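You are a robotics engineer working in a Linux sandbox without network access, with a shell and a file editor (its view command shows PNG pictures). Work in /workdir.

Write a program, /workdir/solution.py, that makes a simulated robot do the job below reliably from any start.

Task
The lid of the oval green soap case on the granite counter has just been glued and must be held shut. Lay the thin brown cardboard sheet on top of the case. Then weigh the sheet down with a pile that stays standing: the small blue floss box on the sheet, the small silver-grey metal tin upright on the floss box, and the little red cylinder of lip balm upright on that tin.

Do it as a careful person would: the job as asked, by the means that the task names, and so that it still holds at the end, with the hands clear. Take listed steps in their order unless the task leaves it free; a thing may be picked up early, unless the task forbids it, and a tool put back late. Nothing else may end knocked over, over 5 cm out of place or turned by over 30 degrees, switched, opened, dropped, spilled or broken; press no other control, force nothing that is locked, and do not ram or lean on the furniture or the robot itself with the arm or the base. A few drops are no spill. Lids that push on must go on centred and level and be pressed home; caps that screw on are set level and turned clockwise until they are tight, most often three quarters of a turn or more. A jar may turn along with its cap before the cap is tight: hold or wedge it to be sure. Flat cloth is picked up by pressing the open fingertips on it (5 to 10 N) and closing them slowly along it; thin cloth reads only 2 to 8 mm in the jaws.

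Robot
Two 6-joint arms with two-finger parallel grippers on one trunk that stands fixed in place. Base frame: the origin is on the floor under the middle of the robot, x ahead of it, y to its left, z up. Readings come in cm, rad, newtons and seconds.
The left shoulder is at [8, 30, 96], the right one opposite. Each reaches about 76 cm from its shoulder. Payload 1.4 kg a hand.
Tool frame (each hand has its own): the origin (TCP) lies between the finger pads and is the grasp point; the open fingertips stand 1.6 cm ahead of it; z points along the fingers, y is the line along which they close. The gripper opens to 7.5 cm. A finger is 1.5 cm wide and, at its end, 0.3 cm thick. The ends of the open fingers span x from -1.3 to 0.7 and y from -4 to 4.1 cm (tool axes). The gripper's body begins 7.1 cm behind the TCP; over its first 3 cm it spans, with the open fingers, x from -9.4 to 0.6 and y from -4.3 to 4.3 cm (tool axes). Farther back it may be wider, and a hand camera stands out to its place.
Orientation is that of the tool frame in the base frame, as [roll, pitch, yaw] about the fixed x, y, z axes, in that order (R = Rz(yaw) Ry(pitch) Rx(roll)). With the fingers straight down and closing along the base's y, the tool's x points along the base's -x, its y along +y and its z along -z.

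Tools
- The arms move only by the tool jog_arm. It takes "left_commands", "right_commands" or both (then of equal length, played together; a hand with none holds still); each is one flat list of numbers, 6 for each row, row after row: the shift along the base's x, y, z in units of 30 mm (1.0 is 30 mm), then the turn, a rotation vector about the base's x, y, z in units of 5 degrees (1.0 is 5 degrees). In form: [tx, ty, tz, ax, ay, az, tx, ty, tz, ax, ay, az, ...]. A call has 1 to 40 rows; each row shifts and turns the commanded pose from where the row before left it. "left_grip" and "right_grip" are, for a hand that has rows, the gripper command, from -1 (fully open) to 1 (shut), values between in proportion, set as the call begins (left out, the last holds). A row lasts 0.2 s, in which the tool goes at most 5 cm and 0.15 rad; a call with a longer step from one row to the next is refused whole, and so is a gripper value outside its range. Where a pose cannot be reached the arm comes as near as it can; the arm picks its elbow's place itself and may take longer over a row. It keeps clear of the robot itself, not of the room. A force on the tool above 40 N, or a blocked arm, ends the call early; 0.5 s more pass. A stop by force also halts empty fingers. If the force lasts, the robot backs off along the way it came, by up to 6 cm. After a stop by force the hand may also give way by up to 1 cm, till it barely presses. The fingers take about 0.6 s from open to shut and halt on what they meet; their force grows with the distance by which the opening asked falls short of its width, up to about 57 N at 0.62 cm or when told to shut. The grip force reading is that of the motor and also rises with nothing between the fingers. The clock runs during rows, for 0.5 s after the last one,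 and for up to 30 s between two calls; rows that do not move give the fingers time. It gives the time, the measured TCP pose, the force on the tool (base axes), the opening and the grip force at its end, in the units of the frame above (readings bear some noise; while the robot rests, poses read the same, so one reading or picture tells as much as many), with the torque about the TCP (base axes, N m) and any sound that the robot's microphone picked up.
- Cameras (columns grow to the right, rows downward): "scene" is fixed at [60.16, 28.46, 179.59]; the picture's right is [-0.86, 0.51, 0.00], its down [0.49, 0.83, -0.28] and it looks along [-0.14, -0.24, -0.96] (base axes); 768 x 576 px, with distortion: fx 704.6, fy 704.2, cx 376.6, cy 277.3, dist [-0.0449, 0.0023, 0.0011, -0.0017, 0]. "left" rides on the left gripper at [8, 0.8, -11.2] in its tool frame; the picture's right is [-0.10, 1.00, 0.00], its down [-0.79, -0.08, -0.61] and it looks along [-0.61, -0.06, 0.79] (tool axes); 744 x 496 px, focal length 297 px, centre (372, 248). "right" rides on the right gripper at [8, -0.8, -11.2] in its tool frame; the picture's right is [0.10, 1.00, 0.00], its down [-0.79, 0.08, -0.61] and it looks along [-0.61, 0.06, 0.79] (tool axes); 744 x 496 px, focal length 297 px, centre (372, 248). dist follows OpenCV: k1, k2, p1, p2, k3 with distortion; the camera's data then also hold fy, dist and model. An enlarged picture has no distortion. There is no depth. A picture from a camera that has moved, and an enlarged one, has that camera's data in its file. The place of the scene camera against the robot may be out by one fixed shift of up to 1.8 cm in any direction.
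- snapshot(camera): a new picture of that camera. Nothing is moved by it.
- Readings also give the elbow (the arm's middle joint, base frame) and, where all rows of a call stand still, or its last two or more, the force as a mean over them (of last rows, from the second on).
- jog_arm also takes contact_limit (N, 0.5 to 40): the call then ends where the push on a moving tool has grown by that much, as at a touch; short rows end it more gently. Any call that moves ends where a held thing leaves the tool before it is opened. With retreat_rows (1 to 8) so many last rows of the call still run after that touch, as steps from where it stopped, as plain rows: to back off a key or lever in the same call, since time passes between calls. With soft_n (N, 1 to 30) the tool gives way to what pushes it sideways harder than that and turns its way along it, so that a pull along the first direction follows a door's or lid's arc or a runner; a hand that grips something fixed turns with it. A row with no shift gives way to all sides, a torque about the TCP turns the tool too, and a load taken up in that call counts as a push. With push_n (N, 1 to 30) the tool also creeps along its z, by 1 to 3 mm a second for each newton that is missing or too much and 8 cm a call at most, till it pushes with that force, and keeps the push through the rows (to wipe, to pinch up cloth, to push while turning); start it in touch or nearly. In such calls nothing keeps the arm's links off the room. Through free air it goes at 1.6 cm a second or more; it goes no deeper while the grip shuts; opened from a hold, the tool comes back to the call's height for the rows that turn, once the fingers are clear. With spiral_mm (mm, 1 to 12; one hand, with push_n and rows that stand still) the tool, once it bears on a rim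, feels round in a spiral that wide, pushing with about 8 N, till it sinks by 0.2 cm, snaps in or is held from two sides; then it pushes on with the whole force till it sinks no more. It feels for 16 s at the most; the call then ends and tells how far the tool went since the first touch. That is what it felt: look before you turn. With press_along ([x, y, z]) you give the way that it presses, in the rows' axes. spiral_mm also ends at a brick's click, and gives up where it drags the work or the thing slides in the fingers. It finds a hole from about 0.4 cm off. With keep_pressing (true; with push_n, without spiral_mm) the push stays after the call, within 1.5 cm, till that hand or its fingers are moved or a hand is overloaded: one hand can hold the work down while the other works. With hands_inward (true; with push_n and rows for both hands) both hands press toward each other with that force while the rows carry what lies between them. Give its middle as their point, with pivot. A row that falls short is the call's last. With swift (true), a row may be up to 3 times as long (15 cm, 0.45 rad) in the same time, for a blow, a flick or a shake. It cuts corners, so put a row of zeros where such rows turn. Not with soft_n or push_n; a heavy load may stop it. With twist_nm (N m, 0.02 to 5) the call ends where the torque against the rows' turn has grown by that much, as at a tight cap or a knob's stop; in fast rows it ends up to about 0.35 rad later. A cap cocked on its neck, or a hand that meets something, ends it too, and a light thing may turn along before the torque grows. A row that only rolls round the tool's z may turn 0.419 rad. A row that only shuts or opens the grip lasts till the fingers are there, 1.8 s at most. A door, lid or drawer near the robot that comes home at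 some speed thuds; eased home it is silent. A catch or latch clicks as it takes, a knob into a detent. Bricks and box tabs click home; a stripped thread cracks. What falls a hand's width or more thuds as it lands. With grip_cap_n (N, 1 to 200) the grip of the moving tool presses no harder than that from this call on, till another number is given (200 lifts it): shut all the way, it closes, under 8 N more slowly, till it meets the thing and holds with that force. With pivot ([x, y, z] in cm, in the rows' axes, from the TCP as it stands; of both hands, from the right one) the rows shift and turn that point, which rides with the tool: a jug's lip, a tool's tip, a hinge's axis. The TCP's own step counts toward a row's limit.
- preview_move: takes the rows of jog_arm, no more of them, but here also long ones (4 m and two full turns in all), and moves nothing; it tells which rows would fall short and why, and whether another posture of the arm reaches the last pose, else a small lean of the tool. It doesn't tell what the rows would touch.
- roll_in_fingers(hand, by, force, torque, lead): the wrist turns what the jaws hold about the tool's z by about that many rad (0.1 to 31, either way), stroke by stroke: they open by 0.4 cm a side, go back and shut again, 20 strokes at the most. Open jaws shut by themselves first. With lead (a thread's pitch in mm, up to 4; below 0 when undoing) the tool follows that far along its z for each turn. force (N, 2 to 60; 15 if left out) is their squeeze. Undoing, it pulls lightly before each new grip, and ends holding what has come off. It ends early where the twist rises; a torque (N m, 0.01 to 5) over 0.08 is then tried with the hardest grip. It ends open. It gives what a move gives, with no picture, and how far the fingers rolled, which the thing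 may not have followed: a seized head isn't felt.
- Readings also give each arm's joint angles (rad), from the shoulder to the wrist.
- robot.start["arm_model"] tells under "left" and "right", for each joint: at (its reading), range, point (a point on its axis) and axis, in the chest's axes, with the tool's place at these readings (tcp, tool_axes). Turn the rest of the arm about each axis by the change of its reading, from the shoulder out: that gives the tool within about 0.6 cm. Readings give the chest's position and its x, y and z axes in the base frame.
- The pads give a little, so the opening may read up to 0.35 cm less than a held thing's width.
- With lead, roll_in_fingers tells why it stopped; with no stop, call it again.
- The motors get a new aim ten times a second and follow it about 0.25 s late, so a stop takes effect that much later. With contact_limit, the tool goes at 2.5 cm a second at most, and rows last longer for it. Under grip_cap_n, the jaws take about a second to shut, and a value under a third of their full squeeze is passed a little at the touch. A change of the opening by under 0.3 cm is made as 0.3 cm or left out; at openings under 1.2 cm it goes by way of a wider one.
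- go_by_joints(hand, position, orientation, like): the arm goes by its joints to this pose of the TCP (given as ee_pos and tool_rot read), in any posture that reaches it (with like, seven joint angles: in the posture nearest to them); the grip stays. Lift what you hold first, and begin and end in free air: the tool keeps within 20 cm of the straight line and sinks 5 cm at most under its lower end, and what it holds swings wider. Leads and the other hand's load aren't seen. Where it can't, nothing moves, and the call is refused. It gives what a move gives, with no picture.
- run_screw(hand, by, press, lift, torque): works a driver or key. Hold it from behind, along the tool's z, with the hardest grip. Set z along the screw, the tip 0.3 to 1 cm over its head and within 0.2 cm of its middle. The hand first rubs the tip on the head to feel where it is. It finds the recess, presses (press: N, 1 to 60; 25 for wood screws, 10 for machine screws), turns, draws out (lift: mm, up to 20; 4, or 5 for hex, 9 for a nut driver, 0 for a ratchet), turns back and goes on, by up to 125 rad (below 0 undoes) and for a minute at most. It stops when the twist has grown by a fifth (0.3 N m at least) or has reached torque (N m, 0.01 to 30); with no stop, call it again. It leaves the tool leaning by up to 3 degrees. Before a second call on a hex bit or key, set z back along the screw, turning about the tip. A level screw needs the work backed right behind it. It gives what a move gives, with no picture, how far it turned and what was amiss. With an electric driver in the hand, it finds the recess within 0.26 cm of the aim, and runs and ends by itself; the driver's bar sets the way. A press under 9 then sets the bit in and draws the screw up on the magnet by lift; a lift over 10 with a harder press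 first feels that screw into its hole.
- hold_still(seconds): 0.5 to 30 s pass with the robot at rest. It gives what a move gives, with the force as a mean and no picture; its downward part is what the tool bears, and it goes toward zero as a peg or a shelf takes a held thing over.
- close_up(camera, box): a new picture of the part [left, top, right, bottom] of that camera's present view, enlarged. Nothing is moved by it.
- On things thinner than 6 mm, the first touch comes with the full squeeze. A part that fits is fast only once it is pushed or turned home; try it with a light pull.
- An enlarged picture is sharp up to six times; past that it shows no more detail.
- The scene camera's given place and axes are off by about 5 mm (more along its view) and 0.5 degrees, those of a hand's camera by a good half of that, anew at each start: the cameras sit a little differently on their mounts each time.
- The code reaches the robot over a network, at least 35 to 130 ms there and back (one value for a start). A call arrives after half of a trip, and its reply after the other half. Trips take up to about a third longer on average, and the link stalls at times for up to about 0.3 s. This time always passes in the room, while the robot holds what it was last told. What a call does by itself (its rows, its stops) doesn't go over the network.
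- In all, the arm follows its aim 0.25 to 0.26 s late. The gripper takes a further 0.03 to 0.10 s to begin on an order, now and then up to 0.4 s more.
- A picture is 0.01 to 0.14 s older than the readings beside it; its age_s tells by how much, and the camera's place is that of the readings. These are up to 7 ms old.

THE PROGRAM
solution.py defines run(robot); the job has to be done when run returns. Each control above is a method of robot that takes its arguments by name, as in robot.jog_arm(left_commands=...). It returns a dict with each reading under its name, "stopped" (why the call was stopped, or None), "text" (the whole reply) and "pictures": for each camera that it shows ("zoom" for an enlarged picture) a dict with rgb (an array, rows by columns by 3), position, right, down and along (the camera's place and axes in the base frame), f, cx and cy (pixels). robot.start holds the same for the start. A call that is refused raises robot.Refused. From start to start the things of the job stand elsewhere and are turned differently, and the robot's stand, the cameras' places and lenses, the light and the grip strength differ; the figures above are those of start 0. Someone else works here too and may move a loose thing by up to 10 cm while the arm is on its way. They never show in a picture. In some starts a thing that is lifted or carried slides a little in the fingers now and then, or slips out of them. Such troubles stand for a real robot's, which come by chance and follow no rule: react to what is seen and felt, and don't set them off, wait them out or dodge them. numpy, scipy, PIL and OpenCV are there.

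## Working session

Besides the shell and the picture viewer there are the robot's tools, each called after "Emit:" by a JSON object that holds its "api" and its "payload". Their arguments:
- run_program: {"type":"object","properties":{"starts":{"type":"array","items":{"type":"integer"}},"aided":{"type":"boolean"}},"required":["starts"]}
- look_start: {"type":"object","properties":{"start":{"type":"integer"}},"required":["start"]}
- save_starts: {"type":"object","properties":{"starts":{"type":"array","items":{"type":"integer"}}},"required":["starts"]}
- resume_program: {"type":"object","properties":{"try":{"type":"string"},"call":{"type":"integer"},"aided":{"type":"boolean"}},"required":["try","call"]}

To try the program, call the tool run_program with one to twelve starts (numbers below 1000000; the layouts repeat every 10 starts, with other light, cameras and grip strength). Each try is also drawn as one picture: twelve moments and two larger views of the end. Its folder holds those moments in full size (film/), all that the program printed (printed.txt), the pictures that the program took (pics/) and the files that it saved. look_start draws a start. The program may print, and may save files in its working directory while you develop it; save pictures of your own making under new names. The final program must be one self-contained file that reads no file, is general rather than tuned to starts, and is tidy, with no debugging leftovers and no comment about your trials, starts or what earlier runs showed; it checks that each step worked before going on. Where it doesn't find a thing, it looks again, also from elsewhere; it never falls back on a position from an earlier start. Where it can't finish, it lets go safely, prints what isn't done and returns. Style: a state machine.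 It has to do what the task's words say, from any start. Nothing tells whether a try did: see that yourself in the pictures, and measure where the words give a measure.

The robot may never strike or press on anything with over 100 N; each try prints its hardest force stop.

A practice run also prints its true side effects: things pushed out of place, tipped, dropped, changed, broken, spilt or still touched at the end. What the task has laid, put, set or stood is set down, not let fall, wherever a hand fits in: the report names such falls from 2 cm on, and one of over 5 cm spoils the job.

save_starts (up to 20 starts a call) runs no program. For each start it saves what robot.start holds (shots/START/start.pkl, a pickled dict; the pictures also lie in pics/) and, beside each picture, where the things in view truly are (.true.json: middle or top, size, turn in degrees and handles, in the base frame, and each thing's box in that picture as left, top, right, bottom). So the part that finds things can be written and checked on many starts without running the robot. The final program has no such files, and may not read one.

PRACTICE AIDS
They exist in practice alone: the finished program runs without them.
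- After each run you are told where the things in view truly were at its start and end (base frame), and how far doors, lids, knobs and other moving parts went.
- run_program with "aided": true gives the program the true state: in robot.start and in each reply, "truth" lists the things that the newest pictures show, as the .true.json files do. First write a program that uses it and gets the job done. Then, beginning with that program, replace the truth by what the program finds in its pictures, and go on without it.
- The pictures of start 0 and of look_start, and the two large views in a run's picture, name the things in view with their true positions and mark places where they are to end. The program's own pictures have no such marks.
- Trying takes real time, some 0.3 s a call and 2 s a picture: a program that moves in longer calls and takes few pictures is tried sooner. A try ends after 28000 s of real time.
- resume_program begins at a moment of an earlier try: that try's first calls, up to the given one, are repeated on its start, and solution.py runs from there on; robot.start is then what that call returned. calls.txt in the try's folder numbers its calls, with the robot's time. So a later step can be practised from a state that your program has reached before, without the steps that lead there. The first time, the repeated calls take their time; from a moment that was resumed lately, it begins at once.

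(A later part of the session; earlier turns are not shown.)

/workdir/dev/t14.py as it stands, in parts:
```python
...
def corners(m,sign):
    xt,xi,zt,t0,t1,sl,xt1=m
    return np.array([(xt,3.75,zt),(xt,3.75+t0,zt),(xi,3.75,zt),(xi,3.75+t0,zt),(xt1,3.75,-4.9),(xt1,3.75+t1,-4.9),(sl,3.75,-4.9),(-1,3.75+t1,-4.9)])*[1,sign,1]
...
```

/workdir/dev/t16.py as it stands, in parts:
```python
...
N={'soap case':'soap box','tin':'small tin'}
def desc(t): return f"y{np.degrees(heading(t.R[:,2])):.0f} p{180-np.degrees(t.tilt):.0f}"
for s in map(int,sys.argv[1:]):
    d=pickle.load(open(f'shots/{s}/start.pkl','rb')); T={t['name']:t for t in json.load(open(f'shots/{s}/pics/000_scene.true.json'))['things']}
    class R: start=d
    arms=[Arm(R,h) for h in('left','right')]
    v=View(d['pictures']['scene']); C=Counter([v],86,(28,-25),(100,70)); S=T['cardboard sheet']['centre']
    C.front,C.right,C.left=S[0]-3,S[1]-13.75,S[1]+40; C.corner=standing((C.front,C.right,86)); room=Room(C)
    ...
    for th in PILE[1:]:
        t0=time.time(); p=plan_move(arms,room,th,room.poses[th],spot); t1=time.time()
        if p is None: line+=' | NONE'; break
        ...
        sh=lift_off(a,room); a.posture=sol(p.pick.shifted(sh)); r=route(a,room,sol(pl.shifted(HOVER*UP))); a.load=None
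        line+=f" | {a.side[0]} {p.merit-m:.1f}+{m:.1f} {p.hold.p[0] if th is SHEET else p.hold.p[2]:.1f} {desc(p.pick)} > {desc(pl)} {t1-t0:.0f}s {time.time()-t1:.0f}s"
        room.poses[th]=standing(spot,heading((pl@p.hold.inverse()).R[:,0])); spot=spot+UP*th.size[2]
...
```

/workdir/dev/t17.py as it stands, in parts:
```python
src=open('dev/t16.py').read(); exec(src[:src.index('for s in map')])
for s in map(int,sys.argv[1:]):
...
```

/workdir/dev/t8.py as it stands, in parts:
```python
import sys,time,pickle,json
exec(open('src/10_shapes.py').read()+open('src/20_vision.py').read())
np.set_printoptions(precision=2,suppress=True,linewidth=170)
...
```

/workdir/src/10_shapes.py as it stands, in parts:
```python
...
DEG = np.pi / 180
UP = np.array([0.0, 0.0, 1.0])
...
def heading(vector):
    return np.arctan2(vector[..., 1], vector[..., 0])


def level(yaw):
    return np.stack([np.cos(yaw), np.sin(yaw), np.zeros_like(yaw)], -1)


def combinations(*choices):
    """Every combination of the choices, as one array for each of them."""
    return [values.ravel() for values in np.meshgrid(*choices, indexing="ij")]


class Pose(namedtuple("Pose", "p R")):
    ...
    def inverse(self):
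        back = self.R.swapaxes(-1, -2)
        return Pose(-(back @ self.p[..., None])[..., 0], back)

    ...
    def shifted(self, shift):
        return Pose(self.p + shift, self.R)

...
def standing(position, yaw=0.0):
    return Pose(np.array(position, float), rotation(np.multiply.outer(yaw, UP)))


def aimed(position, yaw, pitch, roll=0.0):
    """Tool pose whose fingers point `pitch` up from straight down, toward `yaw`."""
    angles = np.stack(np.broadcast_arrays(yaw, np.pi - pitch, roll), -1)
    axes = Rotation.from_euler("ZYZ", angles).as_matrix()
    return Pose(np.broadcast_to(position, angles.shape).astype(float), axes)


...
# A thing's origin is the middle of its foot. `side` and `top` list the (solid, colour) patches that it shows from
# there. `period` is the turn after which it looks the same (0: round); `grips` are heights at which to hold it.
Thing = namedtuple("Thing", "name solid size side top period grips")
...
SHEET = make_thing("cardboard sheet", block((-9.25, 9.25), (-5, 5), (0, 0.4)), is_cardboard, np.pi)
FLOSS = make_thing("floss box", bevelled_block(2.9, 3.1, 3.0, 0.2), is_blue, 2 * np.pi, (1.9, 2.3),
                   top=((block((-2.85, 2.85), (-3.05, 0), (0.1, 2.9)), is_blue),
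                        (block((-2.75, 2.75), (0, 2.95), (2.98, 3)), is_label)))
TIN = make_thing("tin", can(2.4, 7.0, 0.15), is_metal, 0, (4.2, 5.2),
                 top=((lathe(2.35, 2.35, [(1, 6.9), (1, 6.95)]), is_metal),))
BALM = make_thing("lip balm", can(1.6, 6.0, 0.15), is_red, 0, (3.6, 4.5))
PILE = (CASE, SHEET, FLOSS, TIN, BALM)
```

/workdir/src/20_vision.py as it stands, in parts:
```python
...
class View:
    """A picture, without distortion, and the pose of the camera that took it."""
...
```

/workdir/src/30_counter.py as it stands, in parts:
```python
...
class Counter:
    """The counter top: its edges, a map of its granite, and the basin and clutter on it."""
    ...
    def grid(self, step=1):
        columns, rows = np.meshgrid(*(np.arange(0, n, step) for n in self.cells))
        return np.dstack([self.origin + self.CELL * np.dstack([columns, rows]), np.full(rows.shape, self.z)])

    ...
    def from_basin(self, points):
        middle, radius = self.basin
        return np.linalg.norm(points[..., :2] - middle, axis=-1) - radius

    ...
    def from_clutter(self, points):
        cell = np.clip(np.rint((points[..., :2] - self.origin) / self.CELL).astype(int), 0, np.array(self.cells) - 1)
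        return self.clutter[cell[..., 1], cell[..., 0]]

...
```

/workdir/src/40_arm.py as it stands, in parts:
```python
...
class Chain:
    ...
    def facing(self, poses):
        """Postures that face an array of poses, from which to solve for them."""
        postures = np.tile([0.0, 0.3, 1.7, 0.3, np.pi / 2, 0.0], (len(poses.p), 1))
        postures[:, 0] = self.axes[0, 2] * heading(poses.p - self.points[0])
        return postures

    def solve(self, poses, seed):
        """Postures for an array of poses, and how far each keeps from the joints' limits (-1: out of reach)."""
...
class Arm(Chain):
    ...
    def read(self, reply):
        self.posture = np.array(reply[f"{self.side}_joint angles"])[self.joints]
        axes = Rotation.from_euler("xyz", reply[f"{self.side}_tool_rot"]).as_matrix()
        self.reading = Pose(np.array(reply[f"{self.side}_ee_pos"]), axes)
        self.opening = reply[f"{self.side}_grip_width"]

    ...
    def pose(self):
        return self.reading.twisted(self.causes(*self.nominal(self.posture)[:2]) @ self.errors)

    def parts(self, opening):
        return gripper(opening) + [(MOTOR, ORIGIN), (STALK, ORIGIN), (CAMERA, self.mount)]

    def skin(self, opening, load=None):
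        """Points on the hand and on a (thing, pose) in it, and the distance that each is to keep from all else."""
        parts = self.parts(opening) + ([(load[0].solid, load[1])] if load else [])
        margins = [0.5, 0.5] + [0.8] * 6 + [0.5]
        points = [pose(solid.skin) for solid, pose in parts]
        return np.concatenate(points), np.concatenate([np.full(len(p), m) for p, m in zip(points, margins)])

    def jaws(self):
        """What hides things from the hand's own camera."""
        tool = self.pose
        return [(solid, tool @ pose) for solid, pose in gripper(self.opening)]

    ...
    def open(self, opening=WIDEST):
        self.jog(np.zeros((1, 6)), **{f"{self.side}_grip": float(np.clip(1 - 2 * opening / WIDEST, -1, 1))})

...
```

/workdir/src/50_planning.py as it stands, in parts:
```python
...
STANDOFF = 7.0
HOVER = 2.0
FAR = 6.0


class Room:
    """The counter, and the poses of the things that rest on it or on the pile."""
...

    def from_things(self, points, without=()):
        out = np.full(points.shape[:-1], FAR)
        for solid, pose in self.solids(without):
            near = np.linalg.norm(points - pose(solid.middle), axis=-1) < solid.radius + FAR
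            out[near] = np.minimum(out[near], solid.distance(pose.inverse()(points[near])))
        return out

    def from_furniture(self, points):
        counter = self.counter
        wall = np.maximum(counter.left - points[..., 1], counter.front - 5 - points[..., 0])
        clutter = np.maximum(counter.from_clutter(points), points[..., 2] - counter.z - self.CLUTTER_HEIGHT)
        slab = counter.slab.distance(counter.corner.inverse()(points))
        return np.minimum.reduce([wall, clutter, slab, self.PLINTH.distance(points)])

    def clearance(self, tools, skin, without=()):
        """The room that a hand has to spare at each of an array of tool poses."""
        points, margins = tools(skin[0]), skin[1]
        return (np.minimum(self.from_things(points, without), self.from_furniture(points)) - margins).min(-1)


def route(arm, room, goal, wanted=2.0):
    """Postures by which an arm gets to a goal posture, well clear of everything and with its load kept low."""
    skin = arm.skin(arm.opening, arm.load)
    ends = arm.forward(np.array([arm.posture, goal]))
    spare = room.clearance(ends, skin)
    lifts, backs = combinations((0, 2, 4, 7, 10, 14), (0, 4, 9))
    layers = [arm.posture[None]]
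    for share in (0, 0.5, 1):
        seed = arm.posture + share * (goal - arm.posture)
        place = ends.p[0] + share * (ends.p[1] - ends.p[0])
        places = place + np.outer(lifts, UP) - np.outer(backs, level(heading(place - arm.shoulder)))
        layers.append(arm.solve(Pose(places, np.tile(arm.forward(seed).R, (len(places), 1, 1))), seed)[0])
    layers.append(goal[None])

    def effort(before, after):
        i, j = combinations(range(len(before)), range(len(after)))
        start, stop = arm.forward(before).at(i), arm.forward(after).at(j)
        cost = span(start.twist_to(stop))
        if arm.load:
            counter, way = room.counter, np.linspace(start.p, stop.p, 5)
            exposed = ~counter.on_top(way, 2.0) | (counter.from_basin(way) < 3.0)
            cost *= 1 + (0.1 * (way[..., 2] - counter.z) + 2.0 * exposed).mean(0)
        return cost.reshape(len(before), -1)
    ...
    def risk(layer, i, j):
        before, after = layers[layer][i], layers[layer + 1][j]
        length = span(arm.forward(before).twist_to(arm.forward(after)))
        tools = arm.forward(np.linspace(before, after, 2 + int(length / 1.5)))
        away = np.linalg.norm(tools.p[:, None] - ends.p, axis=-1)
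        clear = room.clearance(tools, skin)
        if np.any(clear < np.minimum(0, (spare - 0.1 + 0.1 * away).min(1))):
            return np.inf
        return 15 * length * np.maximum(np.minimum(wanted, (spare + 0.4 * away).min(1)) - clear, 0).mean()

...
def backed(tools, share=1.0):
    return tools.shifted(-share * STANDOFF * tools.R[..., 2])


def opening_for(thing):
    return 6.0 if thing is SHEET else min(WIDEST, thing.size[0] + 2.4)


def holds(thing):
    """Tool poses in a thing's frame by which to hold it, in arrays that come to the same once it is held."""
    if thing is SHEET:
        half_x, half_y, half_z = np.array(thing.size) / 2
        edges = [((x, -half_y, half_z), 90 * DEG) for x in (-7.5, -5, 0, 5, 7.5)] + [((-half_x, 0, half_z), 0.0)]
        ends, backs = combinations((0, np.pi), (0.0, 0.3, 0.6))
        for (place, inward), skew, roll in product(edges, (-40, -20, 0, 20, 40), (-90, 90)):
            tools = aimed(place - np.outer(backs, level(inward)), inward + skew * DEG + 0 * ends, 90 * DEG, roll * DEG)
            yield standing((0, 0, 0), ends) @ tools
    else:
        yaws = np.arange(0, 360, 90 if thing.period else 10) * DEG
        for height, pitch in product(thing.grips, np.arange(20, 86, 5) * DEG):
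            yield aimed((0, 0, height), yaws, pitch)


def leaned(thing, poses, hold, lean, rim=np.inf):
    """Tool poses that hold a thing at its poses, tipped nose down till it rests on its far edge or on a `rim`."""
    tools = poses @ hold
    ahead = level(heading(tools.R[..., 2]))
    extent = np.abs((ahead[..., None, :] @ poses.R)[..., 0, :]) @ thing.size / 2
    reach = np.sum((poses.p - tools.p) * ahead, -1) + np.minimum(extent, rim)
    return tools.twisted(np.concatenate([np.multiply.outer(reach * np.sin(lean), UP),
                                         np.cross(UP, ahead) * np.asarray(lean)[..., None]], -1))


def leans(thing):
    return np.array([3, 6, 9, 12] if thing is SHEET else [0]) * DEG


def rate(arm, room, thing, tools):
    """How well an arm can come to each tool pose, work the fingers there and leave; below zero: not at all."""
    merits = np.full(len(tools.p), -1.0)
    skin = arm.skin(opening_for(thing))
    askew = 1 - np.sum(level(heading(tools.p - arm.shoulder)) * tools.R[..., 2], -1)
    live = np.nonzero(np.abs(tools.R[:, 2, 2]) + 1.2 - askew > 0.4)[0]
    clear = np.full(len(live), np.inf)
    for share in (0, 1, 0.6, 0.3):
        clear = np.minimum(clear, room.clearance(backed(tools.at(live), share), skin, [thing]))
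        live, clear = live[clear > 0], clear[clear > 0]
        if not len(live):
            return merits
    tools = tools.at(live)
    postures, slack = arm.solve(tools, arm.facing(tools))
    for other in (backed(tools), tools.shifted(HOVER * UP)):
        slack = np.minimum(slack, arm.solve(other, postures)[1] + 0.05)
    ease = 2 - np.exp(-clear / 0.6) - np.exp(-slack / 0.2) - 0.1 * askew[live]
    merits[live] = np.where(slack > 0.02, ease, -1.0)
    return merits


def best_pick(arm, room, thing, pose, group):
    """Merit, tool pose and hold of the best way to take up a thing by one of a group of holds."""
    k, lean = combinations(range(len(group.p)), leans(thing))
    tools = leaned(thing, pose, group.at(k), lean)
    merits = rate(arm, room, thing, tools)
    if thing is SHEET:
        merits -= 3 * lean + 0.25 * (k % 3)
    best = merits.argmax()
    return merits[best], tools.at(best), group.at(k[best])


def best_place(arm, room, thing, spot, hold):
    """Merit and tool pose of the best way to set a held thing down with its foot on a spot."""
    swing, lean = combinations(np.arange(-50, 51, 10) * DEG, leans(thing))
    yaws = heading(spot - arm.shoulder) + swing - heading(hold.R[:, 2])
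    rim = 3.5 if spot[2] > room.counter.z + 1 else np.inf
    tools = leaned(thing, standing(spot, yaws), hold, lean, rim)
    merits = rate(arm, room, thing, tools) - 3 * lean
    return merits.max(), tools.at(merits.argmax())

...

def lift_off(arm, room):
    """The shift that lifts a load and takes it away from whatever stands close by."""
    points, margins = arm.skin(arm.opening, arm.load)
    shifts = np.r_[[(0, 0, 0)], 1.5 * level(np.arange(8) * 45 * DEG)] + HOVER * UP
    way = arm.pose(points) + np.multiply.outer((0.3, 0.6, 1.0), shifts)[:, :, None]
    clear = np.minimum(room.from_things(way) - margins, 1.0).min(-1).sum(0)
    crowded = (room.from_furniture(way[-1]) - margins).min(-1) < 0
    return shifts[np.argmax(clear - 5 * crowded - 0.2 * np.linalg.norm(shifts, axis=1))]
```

```bash
cd /workdir && python3 - <<'EOF'
s=open('src/50_planning.py').read()
old=s[s.index("    def clearance(self, tools, skin, without=()):"):s.index("def route(")]
new='''    def clearance(self, tools, skin, without=()):
        """The room that each point of a hand has to spare at each of an array of tool poses."""
        points, margins = tools(skin[0]), skin[1]
        return np.minimum(self.from_things(points, without), self.from_furniture(points)) - margins

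    def having(self, thing, pose):
        """The room as it would be with a thing at another pose, or without it."""
        other = Room(self.counter)
        other.poses = {key: value for key, value in {**self.poses, thing: pose}.items() if value is not None}
        return other

    def free_spots(self, thing, count):
        """Places on the counter at which a thing could stand by itself within easy reach, the best first."""
        counter, spots = self.counter, self.counter.spots()
        radius = np.hypot(*thing.size[:2]) / 2
        from_edge = np.minimum.reduce([spots[:, 0] - counter.front, spots[:, 1] - counter.right,
                                       counter.from_basin(spots)]) - radius
        from_others = np.minimum(self.from_things(spots + 2 * UP, [thing], 15.0), counter.from_clutter(spots)) - radius
        merits = (np.minimum(from_others, 7) + np.minimum(from_edge, 2) - 0.3 * (spots[:, 0] - counter.front)
                  + 0.2 * np.minimum(np.linalg.norm(spots - self.poses[CASE].p, axis=1), 25))
        out = []
        for k in np.argsort(-merits):
            if min(from_edge[k], from_others[k]) > 0.7 and all(np.linalg.norm(spots[k] - spot) > 2.5 for spot in out):
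                out.append(spots[k])
        return out[:count]


'''
s=s.replace(old,new)
s=s.replace('''    def from_things(self, points, without=()):
        out = np.full(points.shape[:-1], FAR)''','''    def from_things(self, points, without=(), far=6.0):
        out = np.full(points.shape[:-1], far)''').replace("solid.radius + FAR","solid.radius + far").replace("FAR = 6.0\n","")
s=s.replace("spare = room.clearance(ends, skin)","spare = room.clearance(ends, skin).min(1)").replace("clear = room.clearance(tools, skin)\n","clear = room.clearance(tools, skin).min(1)\n")
s=s.replace("return 6.0 if thing is SHEET","return 5.0 if thing is SHEET")
old=s[s.index("def rate("):s.index("def lift_off(")]
new='''def rate(arm, room, thing, tools):
    """How well an arm can come to each tool pose, work the fingers there and leave; minus infinity: not at all."""
    merits = np.full(len(tools.p), -np.inf)
    skin = arm.skin(opening_for(thing))
    tips = skin[0][:, 2] > -0.5
    askew = 1 - np.cos(heading(tools.p - arm.shoulder) - heading(tools.R[..., 2] - tools.R[..., 0] * UP @ np.eye(3)))
    live = np.nonzero(askew < 1.2)[0]
    clear = np.full((len(live), len(tips)), np.inf)
    for share in (0, 1, 0.6, 0.3):
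        clear = np.minimum(clear, room.clearance(backed(tools.at(live), share), skin, [thing]))
        live, clear = live[clear.min(1) > 0], clear[clear.min(1) > 0]
        if not len(live):
            return merits
    tools = tools.at(live)
    postures, slack = arm.solve(tools, arm.facing(tools))
    for other in (backed(tools), tools.shifted(HOVER * UP)):
        slack = np.minimum(slack, arm.solve(other, postures)[1] + 0.05)
    strain = (0.5 * np.exp(-clear[:, tips].min(1) / 0.4) + np.exp(-clear[:, ~tips].min(1) / 0.7)
              + np.exp(-np.abs(slack) / 0.2) + 0.3 * askew[live])
    merits[live] = np.where(slack > 0.02, -strain, -np.inf)
    return merits


def best_pick(arm, room, thing, group):
    """Merit, tool pose and hold of the best way to take up a thing by one of a group of holds."""
    k, lean = combinations(range(len(group.p)), leans(thing))
    tools = leaned(thing, room.poses[thing], group.at(k), lean)
    beyond = np.maximum(np.abs(group.p[k]) - thing.solid.corners.max(0), 0).sum(1)
    merits = rate(arm, room, thing, tools) - 4 * lean - beyond
    best = merits.argmax()
    return merits[best], tools.at(best), group.at(k[best])


def best_place(arm, room, thing, spot, hold):
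    """Merit and tool pose of the best way to set a held thing down with its foot on a spot."""
    swing, lean = combinations(np.arange(-50, 51, 10) * DEG, leans(thing))
    yaws = heading(spot - arm.shoulder) + swing - heading(hold.R[:, 2])
    rim = 3.5 if spot[2] > room.counter.z + 1 else np.inf
    tools = leaned(thing, standing(spot, yaws), hold, lean, rim)
    merits = rate(arm, room, thing, tools) - 4 * lean
    return merits.max(), tools.at(merits.argmax())


# `pick` and `place` are poses of the tool, `hold` is its pose in the thing's frame, `spot` the aim for the thing's foot.
Plan = namedtuple("Plan", "merit arm thing pick hold place spot")


def plan_move(arms, room, thing, spot):
    """The best plan to bring a thing to a spot, or None."""
    best, chosen = -np.inf, None
    for arm, group in product(arms, list(holds(thing))):
        merit, pick, hold = best_pick(arm, room, thing, group)
        if thing is not SHEET:
            merit -= 0.6 * abs(np.pi - hold.tilt - 50 * DEG)
        if merit > best:
            place_merit, place = best_place(arm, room, thing, spot, hold)
            if merit + place_merit > best:
                best = merit + place_merit
                chosen = Plan(best, arm, thing, pick, hold, place, spot)
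    return chosen


def plan_detour(arms, room, thing, spot, loose):
    """A plan to set a `loose` neighbour or the thing itself aside, so that it can then go to its spot, or None."""
    in_the_way = [other for other in loose
                  if other is not thing and plan_move(arms, room.having(other, None), thing, spot)]
    for mover in in_the_way + [thing]:
        for aside in room.free_spots(mover, 6):
            plan = plan_move(arms, room, mover, aside)
            if plan and plan_move(arms, room.having(mover, plan.place @ plan.hold.inverse()), thing, spot):
                return plan
    return None


'''
new=new.replace("heading(tools.R[..., 2] - tools.R[..., 0] * UP @ np.eye(3))","heading(tools.R[..., 2])")
s=s.replace(old,new)
open('src/50_planning.py','w').write(s)
s=open('src/40_arm.py').read()
s=s.replace("margins = [0.5, 0.5] + [0.8] * 6 + [0.5]","margins = [0.4, 0.4] + [0.8] * 6 + [0.5]")
open('src/40_arm.py','w').write(s)
s=open('dev/t16.py').read()
s=s.replace("p=plan_move(arms,room,th,room.poses[th],spot); t1","""p=plan_move(arms,room,th,spot)
        if p is None:
            p=plan_detour(arms,room,th,spot,PILE[PILE.index(th):]); line+=f' | ASIDE {p.thing.name} {p.arm.side[0]} {p.merit:.1f} {p.spot[:2]-S[:2]}'; room.poses[p.thing]=p.place@p.hold.inverse(); p=plan_move(arms,room,th,spot)
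        t1""").replace("{p.merit-m:.1f}+{m:.1f}","{p.merit-m:.1f}{m:.1f}").replace(" {time.time()-t1:.0f}s","").replace("{p.hold.p[0] if th is SHEET else p.hold.p[2]:.1f}","{p.hold.p[:2] if th is SHEET else p.hold.p[2:]}")
open('dev/t16.py','w').write(s)
EOF
python3 dev/t16.py 0 1 2 3 4 5 6 7 8 9
```

```text
0: | r -1.2-0.4 [ 7.5 -5. ] y0 p81 > y43 p87 4s | l -1.3-0.6 [2.3] y0 p70 > y-10 p70 0s | l -0.2-0.1 [4.2] y-8 p70 > y-30 p70 3s | r -0.3-0.0 [4.5] y30 p70 > y23 p70 3s
1: | r -1.1-0.3 [ 7.5 -5. ] y20 p81 > y55 p87 4s | l -0.2-0.2 [2.3] y4 p50 > y-19 p50 1s | l -0.2-0.0 [5.2] y-37 p55 > y-19 p55 2s | l -0.2-0.1 [4.5] y-20 p60 > y-19 p60 3sTraceback (most recent call last):
  File "/workdir/dev/t16.py", line 18, in <module>
    p=plan_detour(arms,room,th,spot,PILE[PILE.index(th):]); line+=f' | ASIDE {p.thing.name} {p.arm.side[0]} {p.merit:.1f} {p.spot[:2]-S[:2]}'; room.poses[p.thing]=p.place@p.hold.inverse(); p=plan_move(arms,room,th,spot)
                                                                              ^^^^^^^
AttributeError: 'NoneType' object has no attribute 'thing'
```

```bash
cd /workdir && cat > dev/t17.py <<'EOF'
src=open('dev/t16.py').read(); exec(src[:src.index('for s in map')])
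for s in map(int,sys.argv[1:]):
    d=pickle.load(open(f'shots/{s}/start.pkl','rb')); T={t['name']:t for t in json.load(open(f'shots/{s}/pics/000_scene.true.json'))['things']}
    class R: start=d
    arms=[Arm(R,h) for h in('left','right')]
    v=View(d['pictures']['scene']); C=Counter([v],86,(28,-25),(100,70)); S=np.array(T['cardboard sheet']['centre'])
    C.front,C.right,C.left=S[0]-3,S[1]-13.75,S[1]+40; C.corner=standing((C.front,C.right,86)); room=Room(C)
    for th in PILE:
        t=T[N.get(th.name,th.name)]; room.poses[th]=standing((*t['centre'][:2],86),t['yaw']*DEG)
    print(s,S,{th.name:(p.p-S)[:2] for th,p in room.poses.items()})
    room.poses[SHEET]=standing(room.poses[CASE].p+4*UP,150*DEG); spot=room.poses[CASE].p+4.4*UP
    print([ (o.name,plan_move(arms,room.having(o,None),FLOSS,spot) is not None) for o in (TIN,BALM)])
    for a in room.free_spots(TIN,6):
        p=plan_move(arms,room,TIN,a); print(a-S,p and p.merit,p and plan_move(arms,room.having(TIN,p.place@p.hold.inverse()),FLOSS,spot) is not None)
EOF
python3 dev/t17.py 2
```

```text
2 [45.5  3.2 86.2] {'soap case': array([14.8, -6.3]), 'cardboard sheet': array([0., 0.]), 'floss box': array([ 3.5, 28.2]), 'tin': array([ 1.2, 20.2]), 'lip balm': array([ 3.5, 10.9])}
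[('tin', True), ('lip balm', False)]
[ 2.3 40.9 -0.2] None None
[ 4.9 40.9 -0.2] None None
[ 7.5 40.9 -0.2] None None
[11.3 40.9 -0.2] None None
[13.2 39.  -0.2] None None
[ 2.3 38.4 -0.2] None None
```

```bash
cd /workdir && python3 - <<'EOF'
s=open('src/40_arm.py').read()
old=s[s.index("        parts = self.parts(opening) + ([(load[0]"):s.index("    def jaws(self):")]
new='''        points = np.concatenate([pose(solid.skin) for solid, pose in self.parts(opening)])
        margins = np.where(points[:, 2] > -0.5, 0.4, 0.8)
        if load:
            points = np.r_[points, load[1](load[0].solid.skin)]
        return points, np.r_[margins, np.full(len(points) - len(margins), 0.5)]

'''
s=s.replace(old,new)
open('src/40_arm.py','w').write(s)
s=open('src/50_planning.py').read()
s=s.replace('''        from_others = np.minimum(self.from_things(spots + 2 * UP, [thing], 15.0), counter.from_clutter(spots)) - radius
''','''        from_others = np.minimum.reduce([self.from_things(spots + 2 * UP, [thing], 15.0), counter.left - spots[:, 1],
                                         counter.from_clutter(spots) - 1]) - radius
''')
open('src/50_planning.py','w').write(s)
s=open('dev/t16.py').read()
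s=s.replace("room=Room(C)\n","room=Room(C)\n    g=C.grid()[...,:2]-S[:2]; C.clutter=np.maximum(0,np.min([np.linalg.norm(g-c,axis=-1)-r for c,r in(((4.5,38),2.8),((12,38),2.8),((23,35),6))],0))\n")
open('dev/t16.py','w').write(s)
EOF
python3 dev/t16.py 0 2 3 4 5 6 7 8 9
```

```text
0: | r -1.2-0.4 [ 7.5 -5. ] y0 p81 > y43 p87 5s | ASIDE tin l -0.2 [ 2.6 19.2] | l -0.8-0.3 [2.3] y0 p65 > y-30 p65 4s | l -0.3-0.1 [4.2] y-28 p70 > y-30 p70 3s | r -0.3-0.1 [4.5] y30 p70 > y23 p70 3s
2: | r -1.3-0.6 [ 7.5 -5. ] y20 p78 > y66 p87 4s | ASIDE tin l -0.2 [ 2.3 18.5] | l -0.9-0.2 [2.3] y2 p65 > y-31 p65 6s | l -0.2-0.0 [5.2] y-31 p60 > y-31 p60 3s | r -0.1-0.1 [4.5] y30 p60 > y26 p60 3s
3: | r -1.2-0.5 [ 7.5 -5. ] y20 p78 > y56 p87 4s | l -0.4-0.3 [2.3] y41 p60 > y-27 p60 1s | l -0.2-0.4 [5.2] y24 p60 > y-27 p60 2s | r -0.3-0.1 [4.5] y30 p75 > y26 p75 3s
4: | r -1.0-0.5 [ 7.5 -5. ] y20 p81 > y55 p87 4s | l -0.5-0.2 [2.3] y-14 p65 > y-20 p65 1s | l -0.4-0.1 [5.2] y60 p50 > y-20 p50 2s | l -0.1-0.1 [4.5] y0 p60 > y-20 p60 3s
5: | r -1.3-0.5 [ 7.5 -5. ] y20 p78 > y69 p87 4s | l -0.8-0.2 [2.3] y-16 p50 > y-31 p50 1s | l -0.2-0.0 [5.2] y-39 p55 > y-31 p55 2s | r -0.1-0.0 [4.5] y30 p60 > y29 p60 3s
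6: | r -1.3-0.5 [ 7.5 -5. ] y20 p78 > y72 p87 4s | l -0.9-0.6 [2.3] y5 p30 > y-33 p30 0s | l -0.1-0.0 [5.2] y-26 p50 > y-33 p50 2s | l -0.0-0.1 [4.5] y-20 p50 > y-33 p50 2s
7: | r -1.1-0.6 [ 7.5 -5. ] y20 p78 > y64 p87 4s | ASIDE tin l -0.1 [2.3 2.8] | l -0.2-0.2 [2.3] y36 p50 > y-3 p50 8s | l -0.1-0.0 [4.2] y1 p50 > y-23 p50 2s | l -0.2-0.0 [4.5] y-20 p60 > y-23 p60 3s
8: | l -1.1-0.5 [ 7.5 -5. ] y0 p78 > y6 p87 4s | l -0.2-0.2 [2.3] y-21 p50 > y-24 p50 1s | l -0.1-0.1 [5.2] y34 p55 > y-24 p55 2s | l -0.2-0.0 [4.5] y-10 p65 > y-24 p65 3sTraceback (most recent call last):
  File "/workdir/dev/t16.py", line 19, in <module>
    p=plan_detour(arms,room,th,spot,PILE[PILE.index(th):]); line+=f' | ASIDE {p.thing.name} {p.arm.side[0]} {p.merit:.1f} {p.spot[:2]-S[:2]}'; room.poses[p.thing]=p.place@p.hold.inverse(); p=plan_move(arms,room,th,spot)
                                                                              ^^^^^^^
AttributeError: 'NoneType' object has no attribute 'thing'
```

```bash
cd /workdir && cat > dev/t17.py <<'EOF'
src=open('dev/t16.py').read(); exec(src[:src.index('for s in map')])
np.set_printoptions(precision=2)
for s in map(int,sys.argv[1:]):
    d=pickle.load(open(f'shots/{s}/start.pkl','rb')); T={t['name']:t for t in json.load(open(f'shots/{s}/pics/000_scene.true.json'))['things']}
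    class R: start=d
    arms=[Arm(R,h) for h in('left','right')]
    v=View(d['pictures']['scene']); C=Counter([v],86,(28,-25),(100,70)); S=np.array(T['cardboard sheet']['centre'])
    C.front,C.right,C.left=S[0]-3,S[1]-13.75,S[1]+40; C.corner=standing((C.front,C.right,86)); room=Room(C)
    for th in PILE:
        t=T[N.get(th.name,th.name)]; room.poses[th]=standing((*t['centre'][:2],86),t['yaw']*DEG)
    print(s,S,{th.name:(p.p-S)[:2] for th,p in room.poses.items()})
    a=arms[1]; sk=a.skin(5); tips=sk[0][:,2]>-.5
    for yaw in (0,20):
      for lean in (0,3,6,9,12):
        h=room.poses[SHEET].inverse()@aimed(S+[-5,-7.5,0],yaw*DEG,90*DEG,-90*DEG); t=leaned(SHEET,room.poses[SHEET],h,np.array(lean*DEG)).at(None)
        c=room.clearance(t,sk,[SHEET])[0]; cb=room.clearance(backed(t),sk,[SHEET])[0]; print(yaw,lean,np.array([c[tips].min(),c[~tips].min(),cb[~tips].min()]),sk[0][np.where(tips,9,c).argmin()],a.solve(t,a.facing(t))[1],a.solve(backed(t),a.facing(t))[1])
    if s!=9: continue
    room.poses[SHEET]=standing(room.poses[CASE].p+4*UP,122*DEG); spot=room.poses[CASE].p+4.4*UP
    for a in arms:
      for g in holds(FLOSS):
        m,p,h=best_pick(a,room,FLOSS,g); m2=best_place(a,room,FLOSS,spot,h)[0]
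        if m2>-9: print(a.side,h.p[2],desc(p),m,m2)
EOF
python3 dev/t17.py 1 9
```

```text
1 [45.5 18.2 86.2] {'soap case': array([18.5, -8.1]), 'cardboard sheet': array([0., 0.]), 'floss box': array([ 7.8, 29.8]), 'tin': array([ 6.4, 17.9]), 'lip balm': array([ 3.5, 10.9])}
0 0 [ 0.05 -4.3  -4.3 ] [ -4.45   4.2  -27.  ] [0.34] [0.2]
0 3 [ 0.18 -2.45 -2.46] [ -4.45   4.2  -25.2 ] [0.35] [0.21]
0 6 [ 0.32 -0.69 -0.62] [ -4.45   4.2  -24.3 ] [0.36] [0.23]
0 9 [0.46 0.71 1.14] [ -4.45   4.2  -21.6 ] [0.38] [0.25]
0 12 [0.6  2.31 2.72] [-2.23  2.5  -0.6 ] [0.4] [0.29]
20 0 [-0.01 -4.19 -4.3 ] [ -4.45   4.2  -27.  ] [0.16] [0.]
20 3 [ 0.11 -2.18 -2.19] [ -4.45   4.2  -25.2 ] [0.28] [0.15]
20 6 [ 0.24 -0.26 -0.08] [ -4.45   4.2  -22.5 ] [0.41] [0.32]
20 9 [0.38 1.5  1.92] [ -4.45   4.2  -21.6 ] [0.54] [0.49]
20 12 [0.51 2.6  3.65] [ 0.6   2.5  -1.21] [0.68] [0.64]
9 [55.5  3.2 86.2] {'soap case': array([14.9, -7.7]), 'cardboard sheet': array([0., 0.]), 'floss box': array([ 5. , 28.7]), 'tin': array([ 0.8, 18.7]), 'lip balm': array([ 3.5, 10.9])}
0 0 [ 0.05  1.8  -1.3 ] [-2.23  2.5  -0.6 ] [0.09] [-1.]
0 3 [ 0.18  1.93 -1.47] [-2.23  2.5  -0.6 ] [0.22] [0.1]
0 6 [0.32 2.06 0.24] [-2.23  2.5  -0.6 ] [0.34] [0.26]
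0 9 [0.46 2.18 2.21] [-2.23  2.5  -0.6 ] [0.47] [0.43]
0 12 [0.6  2.31 3.85] [-2.23  2.5  -0.6 ] [0.61] [0.61]
20 0 [-0.01  2.14 -1.89] [ 0.6   2.5  -1.21] [-1.] [-1.]
20 3 [ 0.11  2.26 -1.17] [ 0.6   2.5  -1.21] [0.05] [-1.]
20 6 [0.24 2.38 0.67] [ 0.6   2.5  -1.21] [0.17] [-1.]
20 9 [0.38 2.49 3.01] [ 0.6   2.5  -1.21] [0.29] [0.16]
20 12 [0.51 2.6  4.88] [ 0.6   2.5  -1.21] [0.42] [0.33]
left 1.9 y-10 p70 -0.4089193841747724 -1.3506425815680219
left 2.3 y-10 p70 -0.22197433728590424 -1.0275261212922076
right 1.9 y-10 p60 -inf -0.7056450289452386
right 1.9 y-10 p65 -inf -0.4682185915211202
right 1.9 y-10 p70 -inf -0.47043088464143096
right 1.9 y-10 p75 -inf -0.4529529743078322
right 1.9 y-10 p80 -inf -0.4708652475403997
right 1.9 y-10 p85 -inf -0.541625917888416
right 2.3 y-10 p60 -inf -0.5273384392552014
right 2.3 y-10 p65 -inf -0.2732646751713456
right 2.3 y-10 p70 -inf -0.2809539935177699
right 2.3 y-10 p75 -inf -0.2618334563900419
right 2.3 y-10 p80 -inf -0.3136881604522013
right 2.3 y-10 p85 -inf -0.3274621435637126
```

```bash
cd /workdir && python3 - <<'EOF'
s=open('dev/t17.py').read()
s=s[:s.index("    a=arms[1]; sk")]+'''    room.poses[SHEET]=standing(room.poses[CASE].p+4*UP,122*DEG); room.poses[FLOSS]=standing(room.poses[CASE].p+4.4*UP,-118*DEG); spot=room.poses[CASE].p+7.4*UP
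    for th in (TIN,BALM):
      for a in arms:
        out=[]
        for g in holds(th):
            m,p,h=best_pick(a,room,th,g); m2,pl=best_place(a,room,th,spot,h)
            if m2>-9: out.append(f"{h.p[2]} {desc(pl)} {m:.1f} {m2:.1f}")
        print(th.name,a.side,out)
      room.poses[th]=standing(spot); spot=spot+7*UP
    a=arms[0]
    for pitch in (60,70,75,80,85):
        t=aimed([(70.4,-4.5,97.6)],[-28*DEG],pitch*DEG); print(pitch,*a.solve(t,a.facing(t)))
'''
open('dev/t17.py','w').write(s)
EOF
python3 dev/t17.py 9
```

```text
9 [55.5  3.2 86.2] {'soap case': array([14.9, -7.7]), 'cardboard sheet': array([0., 0.]), 'floss box': array([ 5. , 28.7]), 'tin': array([ 0.8, 18.7]), 'lip balm': array([ 3.5, 10.9])}
tin left ['4.2 y-38 p75 -0.1 -0.8', '4.2 y-38 p80 -0.1 -0.4', '4.2 y-8 p85 -0.2 -0.3', '5.2 y-28 p75 -0.1 -0.7', '5.2 y-38 p80 -0.1 -0.4', '5.2 y-8 p85 -0.2 -0.3']
tin right ['4.2 y22 p65 -inf -0.3', '4.2 y22 p70 -0.7 -0.1', '4.2 y22 p75 -0.4 -0.0', '4.2 y22 p80 -0.3 -0.0', '4.2 y22 p85 -0.3 -0.1', '5.2 y22 p65 -inf -0.4', '5.2 y22 p70 -0.7 -0.1', '5.2 y22 p75 -0.4 -0.0', '5.2 y22 p80 -0.3 -0.0', '5.2 y22 p85 -0.3 -0.0']
lip balm left ['3.6 y-28 p85 -0.2 -0.3', '4.5 y-28 p85 -0.1 -0.3']
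lip balm right ['3.6 y22 p70 -0.1 -0.7', '3.6 y22 p75 -0.1 -0.2', '3.6 y22 p80 -0.1 -0.1', '3.6 y22 p85 -0.1 -0.1', '4.5 y22 p75 -0.0 -0.2', '4.5 y22 p80 -0.0 -0.1', '4.5 y22 p85 -0.1 -0.0']
60 [[0.49 1.42 0.44 0.9  1.57 0.  ]] [-1.]
70 [[0.49 1.28 0.44 0.36 1.57 0.  ]] [-1.]
75 [[0.49 1.12 0.67 0.05 1.57 0.  ]] [0.23]
80 [[ 0.49  1.06  0.85 -0.17  1.57  0.  ]] [0.41]
85 [[ 0.49  1.04  0.97 -0.36  1.57  0.  ]] [0.53]
```

```bash
cd /workdir && python3 - <<'EOF'
s=open('src/50_planning.py').read()
s=s.replace('''        yaws = np.arange(0, 360, 90 if thing.period else 10) * DEG
        for height, pitch in product(thing.grips, np.arange(20, 86, 5) * DEG):
            yield aimed((0, 0, height), yaws, pitch)
''','''        yaws = np.arange(0, 360, 90 if thing.period else 10) * DEG
        for (height, back), pitch in product(thing.grips, np.arange(20, 86, 5) * DEG):
            yield aimed(height * UP - back * level(yaws), yaws, pitch)
''')
s=s.replace("live, clear = live[clear.min(1) > 0], clear[clear.min(1) > 0]","free = (clear.min(1) > -0.4) & (clear[:, tips].min(1) > -0.1)\n        live, clear = live[free], clear[free]")
s=s.replace('''np.exp(-clear[:, ~tips].min(1) / 0.7)
              + np.exp(-np.abs(slack) / 0.2) + 0.3 * askew[live])''','''np.exp(-clear[:, ~tips].min(1) / 0.7)
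              + 4 * np.maximum(-clear.min(1), 0) + np.exp(-np.abs(slack) / 0.2) + 0.3 * askew[live])''')
s=s.replace("merit -= 0.6 * abs(np.pi - hold.tilt - 50 * DEG)","merit -= 0.6 * abs(np.pi - hold.tilt - 50 * DEG) + 0.2 * np.hypot(*hold.p[:2])")
old=s[s.index("def plan_detour("):s.index("def lift_off(")]
new='''def plan_step(arms, room, thing, spot, movable):
    """A plan to bring a thing to its spot or, where that is cramped, to set one of the `movable` things aside first."""
    def merit(plan):
        return plan.merit if plan else -np.inf

    chosen = plan_move(arms, room, thing, spot)
    best = merit(chosen)
    for mover in movable if best < CRAMPED else ():
        if mover is thing or merit(plan_move(arms, room.having(mover, None), thing, spot)) > best + 0.6:
            for aside in room.free_spots(mover, 8):
                first = plan_move(arms, room, mover, aside)
                if first and 0.5 * first.merit - 0.6 > best:
                    second = plan_move(arms, room.having(mover, first.place @ first.hold.inverse()), thing, spot)
                    if 0.5 * first.merit + merit(second) - 0.4 > best:
                        best, chosen = 0.5 * first.merit + second.merit - 0.4, first
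    return chosen


'''
s=s.replace(old,new).replace("HOVER = 2.0\n","HOVER = 2.0\nCRAMPED = -1.8\n").replace("np.linalg.norm(spots[k] - spot) > 2.5","np.linalg.norm(spots[k] - spot) > 3")
open('src/50_planning.py','w').write(s)
s=open('src/10_shapes.py').read()
s=s.replace("(1.9, 2.3),","((1.9, 0), (2.3, 0), (2.3, 1.2)),").replace("(4.2, 5.2),","((4.2, 0), (5.2, 0)),").replace("(3.6, 4.5))","((3.6, 0), (4.5, 0)))")
s=s.replace("`period` is the turn after which it looks the same (0: round); `grips` are heights at which to hold it.","`period` is the turn after which it looks the same (0: round). `grips` tell where to hold it: how high, and\n# how far short of its middle.")
open('src/10_shapes.py','w').write(s)
s=open('dev/t16.py').read()
a=s.index("p=plan_move(arms,room,th,spot)\n"); b=s.index("        t1=")
s=s[:a]+"""p=plan_step(arms,room,th,spot,PILE[max(2,PILE.index(th)):] if th is not SHEET else ())
        if p and p.spot is not spot:
            line+=f' | ASIDE {p.thing.name} {p.arm.side[0]} {p.merit:.1f} {p.spot[:2]-S[:2]}'; room.poses[p.thing]=p.place@p.hold.inverse(); p=plan_move(arms,room,th,spot)
"""+s[b:]
s=s.replace("p.hold.p[2:]","np.r_[p.hold.p[2],np.hypot(*p.hold.p[:2])]")
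open('dev/t16.py','w').write(s)
import json
print([(t['name'],t['size']) for t in json.load(open('shots/9/pics/000_scene.true.json'))['things'] if 'bottle' in t['name']])
EOF
python3 dev/t16.py 0 2 6 7 9 | cut -d'|' -f3-5
```

```text
[('body lotion bottle', [4.6, 4.6, 14.7]), ('hand wash bottle', [4.8, 4.8, 11.7])]
 l -1.1-0.2 [2.3 1.2] y0 p65 > y-30 p65 1s | l -0.2-0.1 [5.2 0. ] y-8 p70 > y-30 p70 3s | r -0.3-0.1 [4.5 0. ] y30 p70 > y23 p70 3s
 ASIDE tin l -0.2 [ 2.3 18.5] | l -0.8-0.2 [2.3 1.2] y2 p65 > y-31 p65 46s | l -0.2-0.0 [5.2 0. ] y-31 p60 > y-31 p60 2s 
 l -0.9-0.6 [2.3 0. ] y5 p30 > y-33 p30 1s | l -0.1-0.0 [5.2 0. ] y-26 p50 > y-33 p50 2s | l -0.0-0.1 [4.5 0. ] y-20 p50 > y-33 p50 2s
 ASIDE tin l -0.1 [ 1.7 -9.4] | l -0.2-0.2 [2.3 0. ] y36 p50 > y-23 p50 37s | l -0.0-0.1 [5.2 0. ] y-22 p50 > y-23 p50 3s 
 ASIDE floss box l -1.7 [3.2 3.2] | r -0.4-0.3 [2.3 0. ] y6 p65 > y22 p65 13s | r -0.6-0.0 [5.2 0. ] y26 p80 > y22 p80 3s 
```

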